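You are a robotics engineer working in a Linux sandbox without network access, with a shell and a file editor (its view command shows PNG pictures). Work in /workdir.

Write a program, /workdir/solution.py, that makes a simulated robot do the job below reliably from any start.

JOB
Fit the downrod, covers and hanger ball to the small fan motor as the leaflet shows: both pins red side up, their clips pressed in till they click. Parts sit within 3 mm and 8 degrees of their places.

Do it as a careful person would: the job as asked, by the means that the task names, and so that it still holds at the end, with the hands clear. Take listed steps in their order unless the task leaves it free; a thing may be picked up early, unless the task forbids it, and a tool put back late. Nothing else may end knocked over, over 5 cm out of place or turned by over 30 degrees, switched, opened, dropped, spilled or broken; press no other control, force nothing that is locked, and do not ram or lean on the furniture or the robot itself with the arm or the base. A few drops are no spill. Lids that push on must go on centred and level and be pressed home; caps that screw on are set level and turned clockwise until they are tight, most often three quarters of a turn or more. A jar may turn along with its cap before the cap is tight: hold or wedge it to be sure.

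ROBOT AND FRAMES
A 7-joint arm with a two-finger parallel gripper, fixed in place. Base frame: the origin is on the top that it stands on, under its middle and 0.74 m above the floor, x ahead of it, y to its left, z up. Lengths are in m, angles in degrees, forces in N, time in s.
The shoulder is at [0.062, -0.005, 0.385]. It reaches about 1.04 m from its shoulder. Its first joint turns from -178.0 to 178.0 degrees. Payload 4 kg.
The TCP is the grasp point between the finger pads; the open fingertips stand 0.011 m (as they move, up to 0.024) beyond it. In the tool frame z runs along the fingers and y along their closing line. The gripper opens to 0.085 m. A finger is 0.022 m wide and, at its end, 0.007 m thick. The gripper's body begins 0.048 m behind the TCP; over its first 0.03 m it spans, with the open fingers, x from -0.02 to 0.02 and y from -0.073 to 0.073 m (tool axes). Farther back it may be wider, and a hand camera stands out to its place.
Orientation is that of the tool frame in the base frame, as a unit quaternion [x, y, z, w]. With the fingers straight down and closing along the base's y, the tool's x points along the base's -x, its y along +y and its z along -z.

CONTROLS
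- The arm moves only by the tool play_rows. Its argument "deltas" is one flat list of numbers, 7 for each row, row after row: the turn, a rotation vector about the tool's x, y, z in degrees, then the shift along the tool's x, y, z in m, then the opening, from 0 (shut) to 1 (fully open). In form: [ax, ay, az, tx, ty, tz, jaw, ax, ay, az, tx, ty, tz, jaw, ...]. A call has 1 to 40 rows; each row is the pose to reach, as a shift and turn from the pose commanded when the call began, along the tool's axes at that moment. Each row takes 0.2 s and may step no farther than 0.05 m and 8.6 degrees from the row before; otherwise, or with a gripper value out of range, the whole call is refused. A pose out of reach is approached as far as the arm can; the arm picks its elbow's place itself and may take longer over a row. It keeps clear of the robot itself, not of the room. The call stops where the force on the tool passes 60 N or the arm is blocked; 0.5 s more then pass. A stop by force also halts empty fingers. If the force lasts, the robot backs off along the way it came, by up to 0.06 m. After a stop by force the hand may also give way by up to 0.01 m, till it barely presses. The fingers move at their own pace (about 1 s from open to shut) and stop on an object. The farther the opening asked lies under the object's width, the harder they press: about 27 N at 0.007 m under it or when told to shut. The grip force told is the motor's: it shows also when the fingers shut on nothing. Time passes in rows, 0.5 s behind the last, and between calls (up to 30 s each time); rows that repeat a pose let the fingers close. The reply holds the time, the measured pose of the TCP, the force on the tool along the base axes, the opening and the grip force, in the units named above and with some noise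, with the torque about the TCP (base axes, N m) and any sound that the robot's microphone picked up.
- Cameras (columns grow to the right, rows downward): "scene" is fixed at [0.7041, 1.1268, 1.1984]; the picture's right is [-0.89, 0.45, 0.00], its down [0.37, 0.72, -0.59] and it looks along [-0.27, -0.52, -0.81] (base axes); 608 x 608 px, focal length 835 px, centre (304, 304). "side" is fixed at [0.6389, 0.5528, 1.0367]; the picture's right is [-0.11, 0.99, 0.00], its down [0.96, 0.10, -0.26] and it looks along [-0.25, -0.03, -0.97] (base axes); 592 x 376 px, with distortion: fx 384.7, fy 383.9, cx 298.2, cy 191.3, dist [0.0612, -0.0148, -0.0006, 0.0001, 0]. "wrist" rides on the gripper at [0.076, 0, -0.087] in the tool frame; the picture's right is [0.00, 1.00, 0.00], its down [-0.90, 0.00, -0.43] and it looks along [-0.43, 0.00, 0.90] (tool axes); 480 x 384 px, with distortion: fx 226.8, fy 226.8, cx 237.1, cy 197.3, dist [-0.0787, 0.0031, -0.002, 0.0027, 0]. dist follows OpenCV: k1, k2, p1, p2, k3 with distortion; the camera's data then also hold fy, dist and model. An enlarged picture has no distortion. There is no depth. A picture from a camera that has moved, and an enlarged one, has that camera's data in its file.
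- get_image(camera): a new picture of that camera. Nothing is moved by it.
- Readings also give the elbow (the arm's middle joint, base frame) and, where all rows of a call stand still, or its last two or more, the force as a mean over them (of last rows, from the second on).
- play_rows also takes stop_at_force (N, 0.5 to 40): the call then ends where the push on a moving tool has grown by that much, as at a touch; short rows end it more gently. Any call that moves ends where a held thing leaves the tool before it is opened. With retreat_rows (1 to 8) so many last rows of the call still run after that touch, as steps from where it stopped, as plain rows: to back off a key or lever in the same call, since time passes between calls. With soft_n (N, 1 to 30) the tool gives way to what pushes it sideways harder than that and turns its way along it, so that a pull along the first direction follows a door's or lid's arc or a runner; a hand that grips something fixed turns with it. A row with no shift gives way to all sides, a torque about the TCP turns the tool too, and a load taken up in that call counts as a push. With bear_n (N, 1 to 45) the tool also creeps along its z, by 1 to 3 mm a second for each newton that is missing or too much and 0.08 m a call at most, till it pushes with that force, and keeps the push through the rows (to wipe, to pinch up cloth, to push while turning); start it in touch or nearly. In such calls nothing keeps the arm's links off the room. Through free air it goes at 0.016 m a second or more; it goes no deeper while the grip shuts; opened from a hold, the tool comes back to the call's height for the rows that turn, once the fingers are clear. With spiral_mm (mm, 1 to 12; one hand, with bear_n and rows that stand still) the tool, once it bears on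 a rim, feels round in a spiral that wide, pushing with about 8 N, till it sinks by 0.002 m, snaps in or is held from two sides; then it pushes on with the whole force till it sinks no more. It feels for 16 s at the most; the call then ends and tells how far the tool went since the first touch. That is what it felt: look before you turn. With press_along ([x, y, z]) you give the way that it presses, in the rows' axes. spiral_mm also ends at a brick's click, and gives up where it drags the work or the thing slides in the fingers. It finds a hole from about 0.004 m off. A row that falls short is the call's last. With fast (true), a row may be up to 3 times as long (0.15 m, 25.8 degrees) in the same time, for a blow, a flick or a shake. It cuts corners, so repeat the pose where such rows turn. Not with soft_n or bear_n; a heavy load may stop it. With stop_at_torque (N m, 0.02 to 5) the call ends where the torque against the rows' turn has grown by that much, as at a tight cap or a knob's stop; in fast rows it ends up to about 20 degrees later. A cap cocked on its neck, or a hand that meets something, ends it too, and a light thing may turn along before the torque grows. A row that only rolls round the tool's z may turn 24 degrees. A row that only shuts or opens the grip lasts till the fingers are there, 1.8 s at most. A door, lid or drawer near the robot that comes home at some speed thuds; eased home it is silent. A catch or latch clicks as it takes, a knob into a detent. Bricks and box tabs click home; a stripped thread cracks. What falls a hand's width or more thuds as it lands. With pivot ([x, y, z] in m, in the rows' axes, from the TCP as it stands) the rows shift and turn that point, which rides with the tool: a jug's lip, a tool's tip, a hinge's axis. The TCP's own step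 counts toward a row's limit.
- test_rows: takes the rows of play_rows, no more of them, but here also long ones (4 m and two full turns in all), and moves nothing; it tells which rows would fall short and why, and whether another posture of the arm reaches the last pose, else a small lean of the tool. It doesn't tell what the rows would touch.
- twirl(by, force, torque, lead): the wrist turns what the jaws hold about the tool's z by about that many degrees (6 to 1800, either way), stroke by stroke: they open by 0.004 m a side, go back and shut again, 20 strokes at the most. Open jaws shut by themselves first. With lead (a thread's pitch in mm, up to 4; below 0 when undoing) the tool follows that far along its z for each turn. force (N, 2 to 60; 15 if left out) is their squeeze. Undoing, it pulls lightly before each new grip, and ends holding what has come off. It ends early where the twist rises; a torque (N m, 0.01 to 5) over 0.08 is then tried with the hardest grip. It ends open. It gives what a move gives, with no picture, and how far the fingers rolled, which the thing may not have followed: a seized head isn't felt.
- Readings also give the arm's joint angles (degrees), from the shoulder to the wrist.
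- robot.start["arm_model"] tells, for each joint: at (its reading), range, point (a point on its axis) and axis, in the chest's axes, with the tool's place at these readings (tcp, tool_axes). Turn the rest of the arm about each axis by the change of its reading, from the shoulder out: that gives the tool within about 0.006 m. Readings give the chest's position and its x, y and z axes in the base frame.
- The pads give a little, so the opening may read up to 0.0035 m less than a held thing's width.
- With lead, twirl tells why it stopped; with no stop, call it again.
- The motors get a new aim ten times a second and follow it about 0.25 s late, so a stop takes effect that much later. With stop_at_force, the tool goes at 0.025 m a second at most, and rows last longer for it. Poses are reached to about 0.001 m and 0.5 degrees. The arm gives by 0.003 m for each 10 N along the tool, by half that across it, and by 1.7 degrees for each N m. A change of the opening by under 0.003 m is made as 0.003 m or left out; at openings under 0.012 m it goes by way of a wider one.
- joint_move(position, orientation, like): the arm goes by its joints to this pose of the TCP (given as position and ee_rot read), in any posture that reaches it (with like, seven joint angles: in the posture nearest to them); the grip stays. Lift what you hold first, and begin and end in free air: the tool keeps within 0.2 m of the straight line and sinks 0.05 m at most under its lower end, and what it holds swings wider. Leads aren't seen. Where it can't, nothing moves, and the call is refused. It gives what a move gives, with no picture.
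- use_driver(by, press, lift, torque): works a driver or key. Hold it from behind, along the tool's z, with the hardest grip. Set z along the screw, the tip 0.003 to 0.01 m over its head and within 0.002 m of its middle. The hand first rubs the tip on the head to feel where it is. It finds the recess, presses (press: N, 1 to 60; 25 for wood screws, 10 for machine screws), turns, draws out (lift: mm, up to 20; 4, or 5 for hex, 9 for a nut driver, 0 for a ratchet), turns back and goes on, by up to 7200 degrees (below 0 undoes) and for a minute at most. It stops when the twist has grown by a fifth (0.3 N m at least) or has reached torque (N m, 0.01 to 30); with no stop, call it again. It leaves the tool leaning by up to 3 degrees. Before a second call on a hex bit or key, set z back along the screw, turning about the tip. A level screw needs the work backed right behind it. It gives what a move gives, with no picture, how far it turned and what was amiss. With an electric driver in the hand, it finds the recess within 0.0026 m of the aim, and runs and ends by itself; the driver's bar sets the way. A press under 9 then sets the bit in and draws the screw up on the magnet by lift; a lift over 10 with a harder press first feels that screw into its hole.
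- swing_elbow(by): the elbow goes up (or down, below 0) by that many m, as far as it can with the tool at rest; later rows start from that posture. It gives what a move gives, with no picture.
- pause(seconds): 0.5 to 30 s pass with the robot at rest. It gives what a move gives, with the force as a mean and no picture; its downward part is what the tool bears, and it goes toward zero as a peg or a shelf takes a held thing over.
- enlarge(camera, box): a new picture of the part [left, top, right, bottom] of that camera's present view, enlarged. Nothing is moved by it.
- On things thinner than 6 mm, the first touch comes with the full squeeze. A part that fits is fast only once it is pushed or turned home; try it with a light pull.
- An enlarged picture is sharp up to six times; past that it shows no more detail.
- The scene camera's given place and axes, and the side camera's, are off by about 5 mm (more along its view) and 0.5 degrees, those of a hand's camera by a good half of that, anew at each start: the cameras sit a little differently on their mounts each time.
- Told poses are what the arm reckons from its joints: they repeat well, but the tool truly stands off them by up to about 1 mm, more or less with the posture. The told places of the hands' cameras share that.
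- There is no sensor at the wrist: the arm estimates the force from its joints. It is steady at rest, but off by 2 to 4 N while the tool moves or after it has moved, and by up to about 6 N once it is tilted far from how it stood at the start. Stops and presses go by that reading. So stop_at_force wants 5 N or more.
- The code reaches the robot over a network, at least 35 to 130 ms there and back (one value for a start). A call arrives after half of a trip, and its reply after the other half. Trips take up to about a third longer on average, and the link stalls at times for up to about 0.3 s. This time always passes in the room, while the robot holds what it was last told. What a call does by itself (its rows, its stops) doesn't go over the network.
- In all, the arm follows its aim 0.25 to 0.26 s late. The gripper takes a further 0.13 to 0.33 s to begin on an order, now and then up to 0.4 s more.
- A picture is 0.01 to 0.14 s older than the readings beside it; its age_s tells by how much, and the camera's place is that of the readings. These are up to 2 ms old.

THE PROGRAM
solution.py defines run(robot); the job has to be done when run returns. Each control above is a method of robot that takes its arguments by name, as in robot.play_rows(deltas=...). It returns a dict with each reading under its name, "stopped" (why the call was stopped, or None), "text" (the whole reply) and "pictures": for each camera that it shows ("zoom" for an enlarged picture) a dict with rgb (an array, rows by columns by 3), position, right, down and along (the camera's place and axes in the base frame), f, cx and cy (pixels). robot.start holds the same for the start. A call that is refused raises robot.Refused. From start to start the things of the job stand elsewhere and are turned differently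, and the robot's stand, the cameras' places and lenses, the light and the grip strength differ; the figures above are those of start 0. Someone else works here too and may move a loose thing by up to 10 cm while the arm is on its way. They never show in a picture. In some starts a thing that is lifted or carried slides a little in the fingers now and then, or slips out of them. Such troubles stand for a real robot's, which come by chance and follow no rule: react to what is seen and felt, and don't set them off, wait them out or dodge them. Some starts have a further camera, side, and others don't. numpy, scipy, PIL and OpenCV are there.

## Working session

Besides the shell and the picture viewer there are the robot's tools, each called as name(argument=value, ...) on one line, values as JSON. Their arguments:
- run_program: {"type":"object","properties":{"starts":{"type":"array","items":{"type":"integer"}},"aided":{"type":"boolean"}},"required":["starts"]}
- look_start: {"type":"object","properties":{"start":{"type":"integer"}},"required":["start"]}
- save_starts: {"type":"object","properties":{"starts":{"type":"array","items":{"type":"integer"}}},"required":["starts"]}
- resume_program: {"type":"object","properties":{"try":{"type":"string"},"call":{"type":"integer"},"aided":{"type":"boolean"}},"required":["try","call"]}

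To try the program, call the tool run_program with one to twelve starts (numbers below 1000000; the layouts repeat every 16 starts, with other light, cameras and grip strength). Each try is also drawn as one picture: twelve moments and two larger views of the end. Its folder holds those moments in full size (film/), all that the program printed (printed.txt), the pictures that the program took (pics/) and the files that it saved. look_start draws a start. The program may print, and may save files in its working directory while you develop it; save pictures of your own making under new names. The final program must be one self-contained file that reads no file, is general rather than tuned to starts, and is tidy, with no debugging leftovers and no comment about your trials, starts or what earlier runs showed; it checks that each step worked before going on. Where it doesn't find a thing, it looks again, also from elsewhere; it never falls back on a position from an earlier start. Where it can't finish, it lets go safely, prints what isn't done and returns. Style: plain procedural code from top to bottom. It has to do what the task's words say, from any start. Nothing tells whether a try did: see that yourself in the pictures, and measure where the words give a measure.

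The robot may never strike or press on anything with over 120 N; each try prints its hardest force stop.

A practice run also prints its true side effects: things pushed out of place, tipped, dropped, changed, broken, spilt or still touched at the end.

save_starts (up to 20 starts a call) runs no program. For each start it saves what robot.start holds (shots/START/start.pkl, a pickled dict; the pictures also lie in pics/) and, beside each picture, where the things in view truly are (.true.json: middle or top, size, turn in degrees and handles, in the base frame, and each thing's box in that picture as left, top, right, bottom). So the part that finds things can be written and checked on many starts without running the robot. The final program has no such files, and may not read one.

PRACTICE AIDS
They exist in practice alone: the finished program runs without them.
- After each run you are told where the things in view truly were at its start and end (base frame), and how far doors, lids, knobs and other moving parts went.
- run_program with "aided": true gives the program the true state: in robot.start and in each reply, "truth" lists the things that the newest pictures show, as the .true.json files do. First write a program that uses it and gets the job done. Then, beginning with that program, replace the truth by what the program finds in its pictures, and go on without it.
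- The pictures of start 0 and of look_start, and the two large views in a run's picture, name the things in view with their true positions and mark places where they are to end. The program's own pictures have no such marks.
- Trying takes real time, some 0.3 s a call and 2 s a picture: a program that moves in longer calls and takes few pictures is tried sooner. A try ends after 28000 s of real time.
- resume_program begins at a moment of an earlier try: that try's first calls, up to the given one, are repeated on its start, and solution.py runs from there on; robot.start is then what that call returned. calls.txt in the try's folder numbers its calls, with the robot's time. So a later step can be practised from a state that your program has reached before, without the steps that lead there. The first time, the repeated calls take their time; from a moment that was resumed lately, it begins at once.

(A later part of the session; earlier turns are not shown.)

```bash
cd /workdir && ls && wc -l src/*.py
```

```text
__pycache__
build.sh
core.py
dev.py
e1.py
edit.py
lg.py
lib0.py
mont.py
ov.py
pics
resume.txt
runs
shots
sl.sh
solution.py
src
src_015
src_016
src_017
src_019
src_025
src_026
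src_027
src_029
src_030
src_031
src_v1
src_v2
start0
stress.json
sv.py
t
tab.py
v
   108 src/a_head.py
   136 src/b_shapes.py
    88 src/b_shapes2.py
   283 src/c_vision.py
   400 src/d_arm.py
   273 src/e_plan.py
    93 src/f_kit.py
   250 src/g_find.py
   893 src/h_fit.py
  2524 total
```

```bash
cd /workdir && cat src/h_fit.py
```

```text
# ---------------------------------------------------------------- places on the motor

# In the leaflet's order: what each part goes on, and its seat in that part's frame.
SEATS = {"rod": ("motor", (0, 0, 91)), "lower pin": ("motor", (SLEEVE, 0, LOWER_HOLE)),
         "lower clip": ("lower pin", -PIN_HOLE * X - CLIP_PIVOT), "cover": ("rod", (0, 0, -9)), "ring": ("cover", (0, 0, 62)),
         "canopy": ("cover", (0, 0, 72)), "ball": ("rod", (0, 0, 104)), "upper pin": ("ball", (SLEEVE, 0, BALL_HOLE)),
         "upper clip": ("upper pin", -PIN_HOLE * X - CLIP_PIVOT)}
# Parts that are lined up with the motor however their hosts have turned, and the point of the host that they go by.
SQUARE_WITH_MOTOR = {"ball": (0, 0, 136), "upper pin": (0, 0, BALL_HOLE),
                     "lower clip": (-PIN_HOLE, 0, 0), "upper clip": (-PIN_HOLE, 0, 0)}
# How far from its seat a part is halted to be lined up, and from where on it has entered its way there.
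HALTS = dict(rod=(62, 46, 40, 35), pin=(58, 51, 48.5, 46), clip=(24, 21, 18, 15.3), cover=(185, 168, 163, 112),
             ring=(120, 104, 36, 30), canopy=(110, 94, 24, 19), ball=(72, 60, 55, 51))
ENTRY = dict(rod=32, pin=42, clip=12, cover=160, ring=99, canopy=89, ball=48)
# The point of a part to look at while it is fitted, and how much round it.
FOCUS = dict(rod=((0, 0, 10), 110), pin=((-30, 0, 0), 90), clip=((0, 3, 12), 55), cover=((0, 0, 45), 150),
             ring=((0, 0, 0), 100), canopy=((0, 0, 20), 150), ball=((0, 0, 15), 100))
# How far a fitted part may have shifted since it was last seen.
PLAY = dict(rod=(0.2, 0.2, 0.2, 0.6, 0.6, 1), pin=(0.8, 0.3, 0.3, 2.5, 0.6, 0.6), clip=(1, 1, 1.5, 3, 3, 4),
            cover=(0.6, 0.6, 0.5, 0.6, 0.6, 1), ring=(0.6, 0.6, 1, 1, 1, 1), canopy=(0.8, 0.8, 1, 1, 1, 1),
            ball=(0.8, 0.8, 0.3, 0.5, 0.5, 0.7))
IN_THE_FINGERS = np.array([1.5, 0.4, 1.5, 1.5, 3, 1.5])


def way_out(name):
    """The direction, in the part's frame, from which it is pushed to its seat."""
    return X if kind(name) == "pin" else Z


def seat_of(name, short=0.0):
    """Where a part is to end, or so far short of that."""
    host, place = SEATS[name]
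    T = things[host]["T"]
    if name in SQUARE_WITH_MOTOR:
        point, motor = SQUARE_WITH_MOTOR[name], things["motor"]["T"]
        T = shift(carry(T, point) - carry(motor, point)) @ motor
    return T @ shift(place + short * way_out(name))


def off_seat(name):
    return inverse(seat_of(name)) @ pose_of(name)


def misfit(name):
    """How far a part is short of its seat, how far beside the way to it, and by how much it is turned."""
    D = off_seat(name)
    short = float(D[:3, 3] @ way_out(name))
    angle = angle_between(D[:3, 2], Z) if things[name]["shape"].get("plain") else apart(D, np.eye(4))[1]
    return short, float(np.linalg.norm(D[:3, 3] - short * way_out(name))), angle


def roll_of(name):
    """How far a pin or a clip is turned about the pin's axis."""
    return heading(off_seat(name)[1:3, 1])


def yaw_of(name):
    """How far a part is turned about the vertical."""
    return heading(off_seat(name)[:3, 0])


def is_seated(name):
    short, beside, angle = misfit(name)
    return np.hypot(short, beside) < 2.5 and angle < (4 if name in ("rod", "ball") else 6)


def is_entered(name):
    """Whether the part is so far on its way that it can only be moved along it."""
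    short, beside, _ = misfit(name)
    return -10 < short < ENTRY[kind(name)] and beside < 12


def lies_in_hole(name):
    """Whether this is a pin so far in that it can only slide and roll."""
    return kind(name) == "pin" and is_entered(name) and misfit(name)[0] < 30


def stands_in_pin(name):
    """Whether this is a clip that has been let go with its leg in the pin's hole, however the pin has rolled."""
    if kind(name) != "clip" or things[name]["held"] or things[name].get("lost"):
        return False
    *aside, along = carry(inverse(off_seat(name)), CLIP_PIVOT)
    return np.hypot(*aside) < 4 and 3 < along < 14


def stands_askew(name):
    """Whether a clip is out of line with its pin, and it is still worth trying to square it. Once clicked it can't turn."""
    thing = things[name]
    if not stands_in_pin(name) or "clicked" in thing:
        return False
    return thing.get("upset") or angle_between(off_seat(name)[:3, 0], X) > 5.5 + thing.get("squared", 0)


def needs_pin_set(name):
    """Whether the pin has to be set right for this clip: it is not home, or it has rolled aside with the clip.

    The lower pin is out of sight later on, so it is left with the least roll."""
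    thing, pin = things[name], SEATS[name][0]
    if not stands_in_pin(name):
        return not is_done(pin)
    most = 20 if "clicked" not in thing else 2.5 if pin == "lower pin" else 5.5
    return (misfit(pin)[0] > 2 or abs(roll_of(name)) > most) and thing.get("righted", 0) < 3


def is_done(name):
    thing = things[name]
    return not thing["held"] and not thing.get("lost") and ("clicked" in thing if kind(name) == "clip" else is_seated(name))


# ---------------------------------------------------------------- watching the part at hand

def hosts_of(name):
    """The fitted parts to measure along with this one, each allowed its play, and the motor if it is near."""
    host = SEATS[name][0]
    free = [n for n in (host, "ball" if name == "upper clip" else "rod") if n not in ("motor", name)]
    for n in free:
        doubt(things[n], PLAY[kind(n)])
    return list(dict.fromkeys(free)), ["motor"] if name in ("rod", "lower pin", "lower clip", "cover") else []


def doubt_grip(body, way, spread):
    return doubt(body, spread, inverse(body["T"]) @ shift(way["pinch"]))


def rolled_guesses(name):
    """Ways in which a pin may lie in its hole."""
    thing, short = things[name], misfit(name)[0]
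    frame = inverse(tool_now()) if thing["held"] else np.eye(4)
    poses = [frame @ seat_of(name, s) @ turn(X, roll) for s in {0, 6, 3 * round(short / 3)} for roll in range(0, 360, 15)]
    return [doubt(dict(T=T, shape=thing["shape"], held=thing["held"]), [3, 0.5, 0.5, 8, 1, 1]) for T in poses]


def standing_guesses(name, rolls):
    """Ways in which a clip may stand in its pin's hole. Its straight leg alone would pass for a clip seen edge-on."""
    yaws, play = ((0,), 3) if "clicked" in things[name] else (range(-30, 31, 15), 10)
    poses = [seat_of(name, 0.5) @ turned_about(turn(Z, yaw), CLIP_PIVOT, turn(X, roll)) for roll in rolls for yaw in yaws]
    return [doubt(dict(things[name], T=T), [1, 1, 1, 8, 3, play], shift(CLIP_PIVOT)) for T in poses]


def slid_guesses(name):
    """Ways in which the held part may have slid down or swung between the pads, or been squared up by them."""
    thing = things[name]
    pinch, down, starts = thing["way"]["pinch"], unit(-tool_now()[2, :3] * [1, 0, 1]), [thing["T"]]
    if kind(name) == "pin":
        face = max((side * thing["T"][:3, k] for k in (1, 2) for side in (1, -1)), key=lambda normal: normal[1])
        squared = turned_about(thing["T"], pinch, aligning(face, Y))
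        starts = [squared, thing["T"]] if angle_between(face, Y) > 4 else [squared]
    poses = [shift(length * down) @ turned_about(T, pinch, turn(Y, angle))
             for T, angle, length in product(starts, range(-36, 37, 9), (0, 5, 10, 15))]
    return [doubt_grip(dict(T=T, shape=thing["shape"], held=True), thing["way"], 2 * IN_THE_FINGERS) for T in poses]


def finds_it_slid(name, gain):
    """Looks whether quite another pose of the held part agrees better by so much, and if so takes note of that."""
    thing = things[name]
    views = both_cameras(middle_of(name), frame_size(thing["shape"]) + 30)
    before = best_fit(views, [thing], [thing], bystanders(), (0,))[0]
    quality, _, body = likeliest(views, name, rolled_guesses(name) if lies_in_hole(name) else slid_guesses(name))
    if quality < max(SEEN, before + gain):
        return False
    thing.update(T=body["T"], anchor=body["T"], quality=0.0)
    return True


def sees_load(name, free=(), fixed=(), wider=0.0):
    """Measures how the held part sits in the fingers, together with the given things. Returns whether it is seen.

    The wrist camera alone tells little of a part's place between the pads: it only corrects what both cameras saw last."""
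    thing, (point, size) = things[name], FOCUS[kind(name)]
    free_pin = kind(name) == "pin" and not is_entered(name)
    for again in (True, False):
        views = both_cameras(carry(pose_of(name), point), size + wider)
        wrist, scene = (share_in_sight(view, name) for view in views)
        if wrist + scene < 0.2:
            return True
        from_both = scene > (0.35 if free_pin else 0.2)
        slack = 1.0 if from_both else 0.1 if free_pin or kind(name) == "clip" else 0.4
        thing["T"] = thing["T" if from_both else "anchor"]
        doubt_grip(thing, thing["way"], IN_THE_FINGERS * [slack, 1, slack, 1, slack, 1])
        quality = observe(views, [name, *free], fixed)
        edge_on = kind(name) == "clip" and not from_both
        gain = 0.1 if free_pin and not from_both else 0.04
        if quality > max(0.7, thing["quality"] - 0.07) or edge_on or not (again and finds_it_slid(name, gain)):
            break
    thing.update(quality=quality, anchor=thing["T" if from_both else "anchor"])
    return quality > SEEN


def look_at_load(name, wider=0.0):
    """Measures the held part against what it is to go on."""
    if not sees_load(name, *hosts_of(name), wider):
        raise Trouble(f"the {name} is not seen in the fingers")


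def has_slid(name):
    """Whether the part sits in the fingers too differently from the grip that was planned."""
    way = things[name]["way"]
    distance, angle = apart(*(T @ shift(way["pinch"]) for T in (way["T"], inverse(things[name]["T"]))))
    return distance > 3 or angle > 6


def follow_motor():
    """Measures whether the motor has slid on the board, by the lowest part that shows, and moves all on it along."""
    stack = ["motor"] + [n for n in SEATS if is_entered(n) and not things[n]["held"] and not things[n].get("lost")]
    lead, height = ("ball", 220) if "ball" in stack else ("rod", 215) if "cover" in stack else ("motor", 105)
    before = doubt_resting(things[lead], [2, 2, 0.02, 0.01, 0.01, 0.7 if lead == "motor" else 0.05])["T"]
    observe(both_cameras(carry(things["motor"]["T"], height * Z), 90), [lead])
    slid = things[lead]["T"] @ inverse(before)
    for name in stack:
        things[name]["T"] = slid @ (before if name == lead else things[name]["T"])


def sees_in_place(name):
    """Measures a part that rests on the motor against what it rests on. Returns whether it is seen."""
    thing, spread = things[name], 3 * np.array(PLAY[kind(name)])
    views = both_cameras(middle_of(name), frame_size(thing["shape"]) + 25)
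    if lies_in_hole(name) and (before := best_fit(views, [doubt(thing, spread)], [thing], bystanders(), (0,))[0]) < 0.75:
        quality, _, body = likeliest(views, name, rolled_guesses(name))
        if quality > before + 0.06:
            thing["T"] = body["T"]
    free, fixed = hosts_of(name)
    doubt(thing, spread)
    thing["quality"] = observe(views, [name, *free], fixed)
    return thing["quality"] > SEEN


def sees_standing(name, views):
    """Measures how a clip stands in its pin, which is also the best measure of the pin's roll. Returns whether it does."""
    thing, pin = things[name], SEATS[name][0]
    quality, _, body = likeliest(views, name, standing_guesses(name, range(-12, 13, 6)))
    if quality < 0.8:
        quality, _, body = likeliest(views, name, standing_guesses(name, range(-110, 111, 10)))
    thing.update(T=body["T"], lost=quality < 0.7)
    if not stands_in_pin(name):
        return False
    things[pin].update(T=things[pin]["T"] @ turn(X, roll_of(name) - roll_of(pin) + (0 if "clicked" in thing else 5)), lost=False)
    free, fixed = hosts_of(name)
    doubt(thing, PLAY["clip"], shift(CLIP_PIVOT))
    thing["quality"] = observe(views, [name, *free], fixed)
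    return stands_in_pin(name)


def look_at_resting(name):
    thing = things[name]
    if is_entered(name):
        sees_in_place(name)
    else:
        tilt = 4 if kind(name) == "pin" else 2
        doubt_resting(thing, [1, 1, 0.7, 2, 2, 2] if kind(name) == "clip" else [2, 2, 1, tilt, tilt, 3])
        thing["quality"] = observe(both_cameras(middle_of(name), frame_size(thing["shape"])), [name])
    if thing["quality"] < SEEN:
        thing["lost"] = True
        raise Trouble(f"the {name} is not seen where it was")


def inspect_pin(name):
    """Looks down on a pin in its hole for how far it is in and where its red face points."""
    look_from(carry(things[name]["T"], 5.5 * X), heading(seat_of(name)[:3, 0]), 0, 200)
    follow_motor()
    quality, _, body = likeliest(both_cameras(middle_of(name), 110), name, rolled_guesses(name))
    things[name].update(T=body["T"], lost=quality < SEEN)


def inspect_clip(name):
    """Looks at a clip that should stand in its pin: face-on and, if that leaves open how it is turned, from the side.

    One that has clicked can't have left its pin, nor that its hole."""
    (pin, place), clicked, views = SEATS[name], "clicked" in things[name], []
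    for azimuth, lean in (0, 25), (65, 15), (-65, 15):
        look_from(carry(seat_of(name), 20 * Z), heading(-seat_of(name)[:3, 0]) + azimuth, lean, 190)
        follow_motor()
        views = both_cameras(carry(seat_of(name), 18 * Z), 100) + views
        if sees_standing(name, views) and (clicked or len(views) > 2 or share_in_sight(views[1], name) > 0.4):
            return
    things[name]["lost"] = True
    inspect_pin(pin)
    things[pin]["lost"] &= not clicked
    things[name].update(T=things[pin]["T"] @ shift(place), lost=not clicked)


def look_at_fitted(name):
    """Measures a part that has been let go on the motor, if need be from other sides; if it is not there, it is lost."""
    thing, short = things[name], misfit(name)[0]
    sunk = shift(-short * seat_of(name)[:3, 2]) @ thing["T"]
    guesses = [thing["T"]] if kind(name) == "pin" or short < 1 else [sunk, thing["T"]]
    for azimuth in (None, 0, 90, -90):
        if azimuth is not None:
            look_from(middle_of(name), outward(middle_of(name)) + azimuth, -5, 260)
        for thing["T"] in guesses:
            thing["lost"] = not sees_in_place(name)
            if not thing["lost"]:
                return
    if lies_in_hole(name):
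        inspect_pin(name)


# ---------------------------------------------------------------- taking and laying down

def steer(name, pose, **how):
    """Moves the held part from where it is seen to be to the pose."""
    return glide(pose @ inverse(pose_of(name)) @ rig["aim"], **how)


def withdraw(distance=50.0):
    """Takes the open hand away by the clearest of a few straight ways."""
    back, closing = -rig["aim"][:3, 2], rig["aim"][:3, 1]

    def room(way):
        poses = [shift(way * h) @ tool_now() for h in (3, 7, 12, 20, 30, distance)]
        return sum(min(hand_room(T, rig["width"], ["table"]), 4) for T in poses) - 100 * (not in_reach(poses[-1], 3))
< truncated lines 311-531 >
...     return
    raise Impasse(f"there is no way to take the {name}")


# ---------------------------------------------------------------- fitting parts

def push(name, short, force, pace=1.5):
    """Pushes the held part on till it is so far short of its seat. Returns whether it met that force first."""
    way = seat_of(name)[:3, :3] @ way_out(name)
    return glide(shift(way * (short - misfit(name)[0])) @ rig["aim"], pace=pace, stop_at_force=force)


def is_shown(name, tools, joints):
    """Whether the scene camera sees the held part with the tool at the first of these poses, and it can go through them all."""
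    points = hand_points(rig["width"])
    if joints is None or not in_reach(tools[0], 3) or any(clearance(carry(T, points)) < 3 for T in steps_through(tools, 8)):
        return False
    view = dict(make_view(rig["cameras"]["scene"], "scene"), tool=tools[0], links=links(joints, 14))
    return share_in_sight(view, name) > 0.45


def shows_clip(name, stations):
    tools = [seat_of(name) @ shift(station) @ inverse(things[name]["T"]) for station in stations]
    return can_stand(tools[0], 4) and is_shown(name, tools, postures(tools[0], rig["joints"])[0])


def show_pin(name):
    """Where the hand hides the held pin from the scene camera, turns it aside for a look and back again."""
    start, head, back = rig["aim"], pose_of(name)[:3, 3], shift(6 * seat_of(name)[:3, 0])
    for yaw in (0, 25, -25, 40, -40, 55, -55):
        aside = back @ turned_about(start, head, turn(Z, yaw))
        joints = settle_near(aside, rig["joints"])
        if is_shown(name, [aside, start], joints) and not (yaw and beyond_range(joints, 4).any()):
            if yaw:
                glide(aside, pace=3)
                look_at_load(name, wider=30)
                glide(start, pace=3)
            return


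def stations_of(name):
    """Where the part is halted on its way in, from its seat.

    A clip is first held where both cameras see it, the ball where it doesn't hide the rod from the wrist camera."""
    halts, tool = [short * way_out(name) for short in HALTS[kind(name)]], inverse(things[name]["T"])
    if name == "ball":
        beside = halts[0] - 45 * unit(tool[:3, 0] * [1, 1, 0])
        return [beside, *halts] if can_stand(seat_of(name) @ shift(beside) @ tool, 10) else halts
    if kind(name) != "clip":
        return halts
    beside = np.array([-30.0, 0, 44])
    farther = (0, 0, 40), (-40, 0, 0), (-30, -40, 40), (-40, 0, 60), (-80, -40, 40)
    ways = [[beside]] + [[beside + step, beside] for step in farther]
    return next((way for way in ways if shows_clip(name, way)), ways[0]) + halts


def bring_in(name):
    """Carries the held part to its way in and along that till it is about to enter. Returns False if it slides on the way."""
    stations = stations_of(name)
    travel(seat_of(name) @ shift(stations[0]) @ inverse(things[name]["T"]))
    follow_motor()
    if kind(name) == "pin":
        show_pin(name)
    for here, onward in zip(stations, stations[1:]):
        look_at_load(name, wider=2 * np.linalg.norm(np.cross(here, way_out(name))))
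        if has_slid(name) and not is_entered(name):
            return False
        if steer(name, seat_of(name) @ shift(onward), pace=3, stop_at_force=8):
            break
    return True


def roll_by(pin, degrees):
    """Turns the hand about the axis of the pin's hole."""
    head, axis, angles = pose_of(pin)[:3, 3], seat_of(pin)[:3, 0], np.linspace(0, degrees, 2 + int(abs(degrees) / 10))[1:]
    glide(*[turned_about(rig["aim"], head, turn(axis, angle)) for angle in angles], pace=1, stop_at_force=8)


def roll_upright(name):
    """Rolls the held pin in its hole till it stands as this grip is to leave it."""
    for _ in range(4):
        look_at_load(name)
        roll = roll_of(name) - things[name]["way"]["roll"]
        if abs(roll) < 1.5:
            return
        roll_by(name, -np.clip(0.95 * roll, -90, 90))


def slide_home(name):
    """Pushes the part to its seat; where it catches on an edge, eases it back and tries a little to the side.

    A pin goes in short strokes, since one that has caught pushes the motor along."""
    end, caught, tries, stood = things[name]["way"]["short"], np.inf, 0, things["motor"]["T"]
    length, beyond, slack = (8, 1.2, 2) if kind(name) == "pin" else (200, 0.6, 3.5)
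    for _ in range(40):
        left = misfit(name)[0]
        target = max(end - beyond, caught - length / 2 if left > caught else left - length)
        stopped = push(name, target, min(7 + tries / 2, 10))
        if kind(name) == "pin":
            follow_motor()
        look_at_load(name)
        left = misfit(name)[0]
        blocked = stopped or left > target + slack
        if left < end + slack + (3.5 if blocked else -0.8):
            return
        if blocked:
            push(name, left + (3 if stopped else 5), 15)
            if left < caught - 2:
                if kind(name) != "pin":
                    look_at_load(name)
                    steer(name, seat_of(name, misfit(name)[0]), pace=1, stop_at_force=12)
                line, tries = rig["aim"][:3, 3], 0
            steps, axes = sidesteps(name, 0.5 if kind(name) == "pin" and left < 40 else 0.9), seat_of(name)[:3, :3]
            if tries == len(steps) or apart(stood, things["motor"]["T"])[0] > 15:
                break
            aside = ((line - rig["aim"][:3, 3]) @ axes + steps[tries]) * (1 - way_out(name))
            glide(shift(axes @ aside) @ rig["aim"], pace=1)
            caught, tries = left, tries + 1
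    raise Trouble(f"the {name} does not slide home")


def find_hole(name):
    """Sinks the clip's straight leg into the pin's hole."""
    for aside in sidesteps(name, 0.6)[:6]:
        push(name, min(misfit(name)[0], 5), 6, pace=0.8)
        look_at_load(name)
        short, beside, _ = misfit(name)
        if short < 8 and beside < 2.2:
            return
        if short < 11.5 or abs(roll_of(SEATS[name][0])) > 10:
            break
        push(name, HALTS["clip"][-2], 15)
        look_at_load(name)
        steer(name, seat_of(name, HALTS["clip"][-1]) @ shift(aside), pace=3, stop_at_force=8)
    raise Trouble(f"the {name} does not find the pin's hole")


def press_down(name, line, down, length):
    """Presses a clip in small steps, the tool going through a point and so far beyond it. Returns whether it was heard to snap.

    Under load the arm yields to the side, and under mere fingertips the rod tips away; each step makes up for that."""
    bias, rig["heard"], line = rig["force"], "", line - seat_of(name)[:3, 3]
    for _ in range(50):
        off = seat_of(name)[:3, 3] + line - tool_now()[:3, 3]
        if "snap" in rig["heard"] or np.linalg.norm(rig["force"] - bias) > 33 or -off @ down > length:
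            break
        aside = off - down * (off @ down)
        glide(shift(aside + 1.2 * down * float(held() == name or np.linalg.norm(aside) < 1.5)) @ rig["aim"], pace=0.7)
        if not held() and "snap" not in rig["heard"]:
            follow_motor()
    if "snap" in rig["heard"]:
        things[name].update(clicked=True, righted=0)
    return "clicked" in things[name]


def to_hole(name):
    """The level step that would bring a clip's tip to where it belongs, once the pin is fully home."""
    seat = seat_of(name) @ shift(-max(0.0, misfit(SEATS[name][0])[0] - 0.6), 0, 0)
    return -seat[:3, :2] @ (inverse(seat) @ pose_of(name))[:2, 3]


def best_reach(name, ways):
    """The best of these ways for the empty hand to come to a clip in its pin; a tight one only if there is no other."""
    goal = goals_for(name, 30)[0]
    for slack in (0, 1, 2, 3):
        for _, way in cheapest(ways, lambda way: way["cost"] + cost_of_fitting(name, dict(way, slack=slack), goal, {}), 8):
            return way
    raise Trouble(f"there is no way to reach the {name}")


def reach_for_clip(name, way, point, last):
    """Brings the empty fingers down to so high over a clip in its pin, lined up on this point of it.

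    Returns where the tool would touch it."""
    def on_clip():
        return shift(carry(pose_of(name), point) - carry(seat_of(name), point)) @ seat_of(name) @ way["T"]

    ready_jaws(way["opening"])
    travel(shift(0, 0, 35) @ on_clip())
    for height, pace in (14, 2), (last, 0.8):
        follow_motor()
        glide(shift(0, 0, height) @ on_clip() @ inverse(tool_now()) @ rig["aim"], pace=pace, stop_at_force=8)
    return on_clip()[:3, 3]


def press_from_above(name):
    """Presses a clip that stands in its pin home with the fingertips, straight towards the pin's axis, or it would topple."""
    _, aside, up = carry(off_seat(name), CLIP_TOP) - CLIP_PIVOT
    slant = -heading((up, aside))
    way, down = best_reach(name, fingertip_presses(slant)), -(seat_of(name) @ turn(X, slant))[:3, 2]
    snapped = press_down(name, reach_for_clip(name, way, CLIP_PIVOT, 3), down, 7)
    glide(shift(-12 * down) @ rig["tool"], pace=3)
    withdraw(40)
    if not snapped:
        things[name]["upset"] = True
        raise Trouble(f"the {name} did not click")


def square_up(name):
    """Shuts the fingers on the loop of a clip that stands askew in its pin, and turns it into line."""
    thing, yaw = things[name], yaw_of(name)
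    thing.update(squared=thing.get("squared", 0) + 1, upset=False)
    square = best_reach(name, loop_pinches())
    way = best_reach(name, [dict(square, T=turn(Z, a) @ square["T"], cost=20 * abs(a - yaw), yaw=a)
                            for a in np.linspace(yaw, 0, 6)])
    reach_for_clip(name, way, 24 * Z, 0)
    set_jaws(0)
    glide(turned_about(rig["aim"], carry(thing["T"], 24 * Z), turn(Z, -way["yaw"])), pace=1, dwell=3, stop_at_force=8)
    thing.update(T=inverse(tool_now()) @ seat_of(name, misfit(name)[0]), held=True, gripped=rig["width"])
    let_go(name)


def right_pin(name):
    """Takes a clip's pin by its head and sets it right. A clip that stands in it goes along."""
    thing, pin, goes_along = things[name], SEATS[name][0], stands_in_pin(name)
    free_hand()
    before = things[pin]["T"]
    thing["righted"] = thing.get("righted", 0) + goes_along
    fetch(pin)
    fit_held(pin)
    if goes_along:
        thing["T"] = things[pin]["T"] @ inverse(before) @ thing["T"]


def click_home(name):
    """Presses the held clip into its pin and, if that has rolled the pin, rolls it back."""
    pin, centring, down = SEATS[name][0], to_hole(name), -seat_of(name)[:3, 2]
    unloaded, line = shift(centring) @ rig["aim"], tool_now()[:3, 3] + centring
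    press_down(name, line, down, misfit(name)[0] + 4.5)
    glide(shift(down * ((tool_now()[:3, 3] - line) @ down + 0.3)) @ unloaded, pace=1.5)
    off = line - tool_now()[:3, 3]
    glide(shift(off - down * (off @ down)) @ rig["aim"], pace=0.7)
    for _ in range(3):
        if not sees_in_place(pin) or abs(roll_of(pin)) < 3.5:
            break
        roll_by(pin, -np.clip(0.9 * roll_of(pin), -5, 5))


def set_clip(name):
    """Puts the held clip into its pin. It is left standing there if the grip can't press it home, or it slides up the pads."""
    thing = things[name]
    find_hole(name)
    if thing["way"]["short"] == 0:
        click_home(name)
    thing["T"] = inverse(tool_now()) @ seat_of(name, 0 if "clicked" in thing else 1.2)


def fit_held(name):
    """Fits the part that is held, lets go and looks at it. Does nothing more if it slides on its way there."""
    if not is_entered(name):
        if not bring_in(name):
            return
    elif kind(name) == "pin":
        roll_upright(name)
    else:
        look_at_load(name)
        steer(name, seat_of(name, misfit(name)[0] + 0.5), pace=3, stop_at_force=8)
    if kind(name) == "clip":
        set_clip(name)
    else:
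        slide_home(name)
    let_go(name)
    if kind(name) != "clip":
        look_at_fitted(name)


def back_off(name):
    """Gets the hand away from the work. A part that would stay where it is on its way in is left there."""
    if not held():
        return withdraw()
    short, beside, _ = misfit(name)
    if is_entered(name) and dict(clip="clicked" in things[name], pin=short < 22).get(kind(name), True):
        let_go(name)
    elif beside < 12 and short < HALTS[kind(name)][0]:
        push(name, HALTS[kind(name)][0], 15)


def free_hand():
    """Lets go of what is held, if anything: where it is, or else on the board."""
    if held():
        back_off(held())
    if held():
        put_aside(held())


def recover(name):
    """After trouble, backs off and looks at what may have been upset. A clip is kept in the fingers."""
    back_off(held() or name)
    if held() and kind(held()) != "clip":
        put_aside(held())
    if kind(name) != "clip":
        if not held() and is_entered(name):
            look_at_fitted(name)
    elif not held() and np.linalg.norm(off_seat(name)[:3, 3]) < 25:
        inspect_clip(name)
    elif lies_in_hole(SEATS[name][0]):
        inspect_pin(SEATS[name][0])


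def work_on(name):
    """Does what the part, or for a clip its pin, needs next. Returns False if it needs nothing more."""
    if kind(name) == "clip" and needs_pin_set(name):
        right_pin(name)
    elif stands_askew(name):
        square_up(name)
    elif is_done(name):
        return False
    elif stands_in_pin(name):
        press_from_above(name)
    else:
        fetch(name)
        fit_held(name)
    if stands_in_pin(name):
        inspect_clip(name)
    return True


def fit_part(name):
    """Works on the part till it is seen to be fitted; tries anew when something goes wrong."""
    troubled = False
    for _ in range(18):
        try:
            if troubled:
                recover(name)
            troubled = False
            if not work_on(name):
                return
        except Impasse:
            if held() or not is_done(name):
                raise
            return
        except Trouble as trouble:
            print(f"Trying again: {trouble}.")
            troubled = True
    if held() or not is_done(name):
        raise Impasse(f"the {name} could not be fitted")


def survey():
    """Finds the kit, measures the cameras on it and finds the parts."""
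    find_kit()
    calibrate()
    over(230, -50)
    calibrate_scene_camera()
    for name in ("lower clip", "upper clip"):
        things[name] = estimate(holder_poses(name)[0], PLAY["clip"], SHAPES["clip"])
    search(["cover", "canopy", "rod", "ball", "ring", "lower pin", "upper pin"])


def run(robot):
    set_up(robot)
    left = list(SEATS)
    try:
        survey()
        while left:
            fit_part(left[0])
            if not is_seated(name := left.pop(0)):
                print(f"The {name} is in, but does not seem to stand square.")
    except (Trouble, robot.Refused) as trouble:
        print(f"Stopped: {trouble}. Not fitted: {', '.join(left)}.")
    with suppress(Trouble, robot.Refused):
        free_hand()
        glide(raised(rig["aim"], 60), stop_at_force=15)
```

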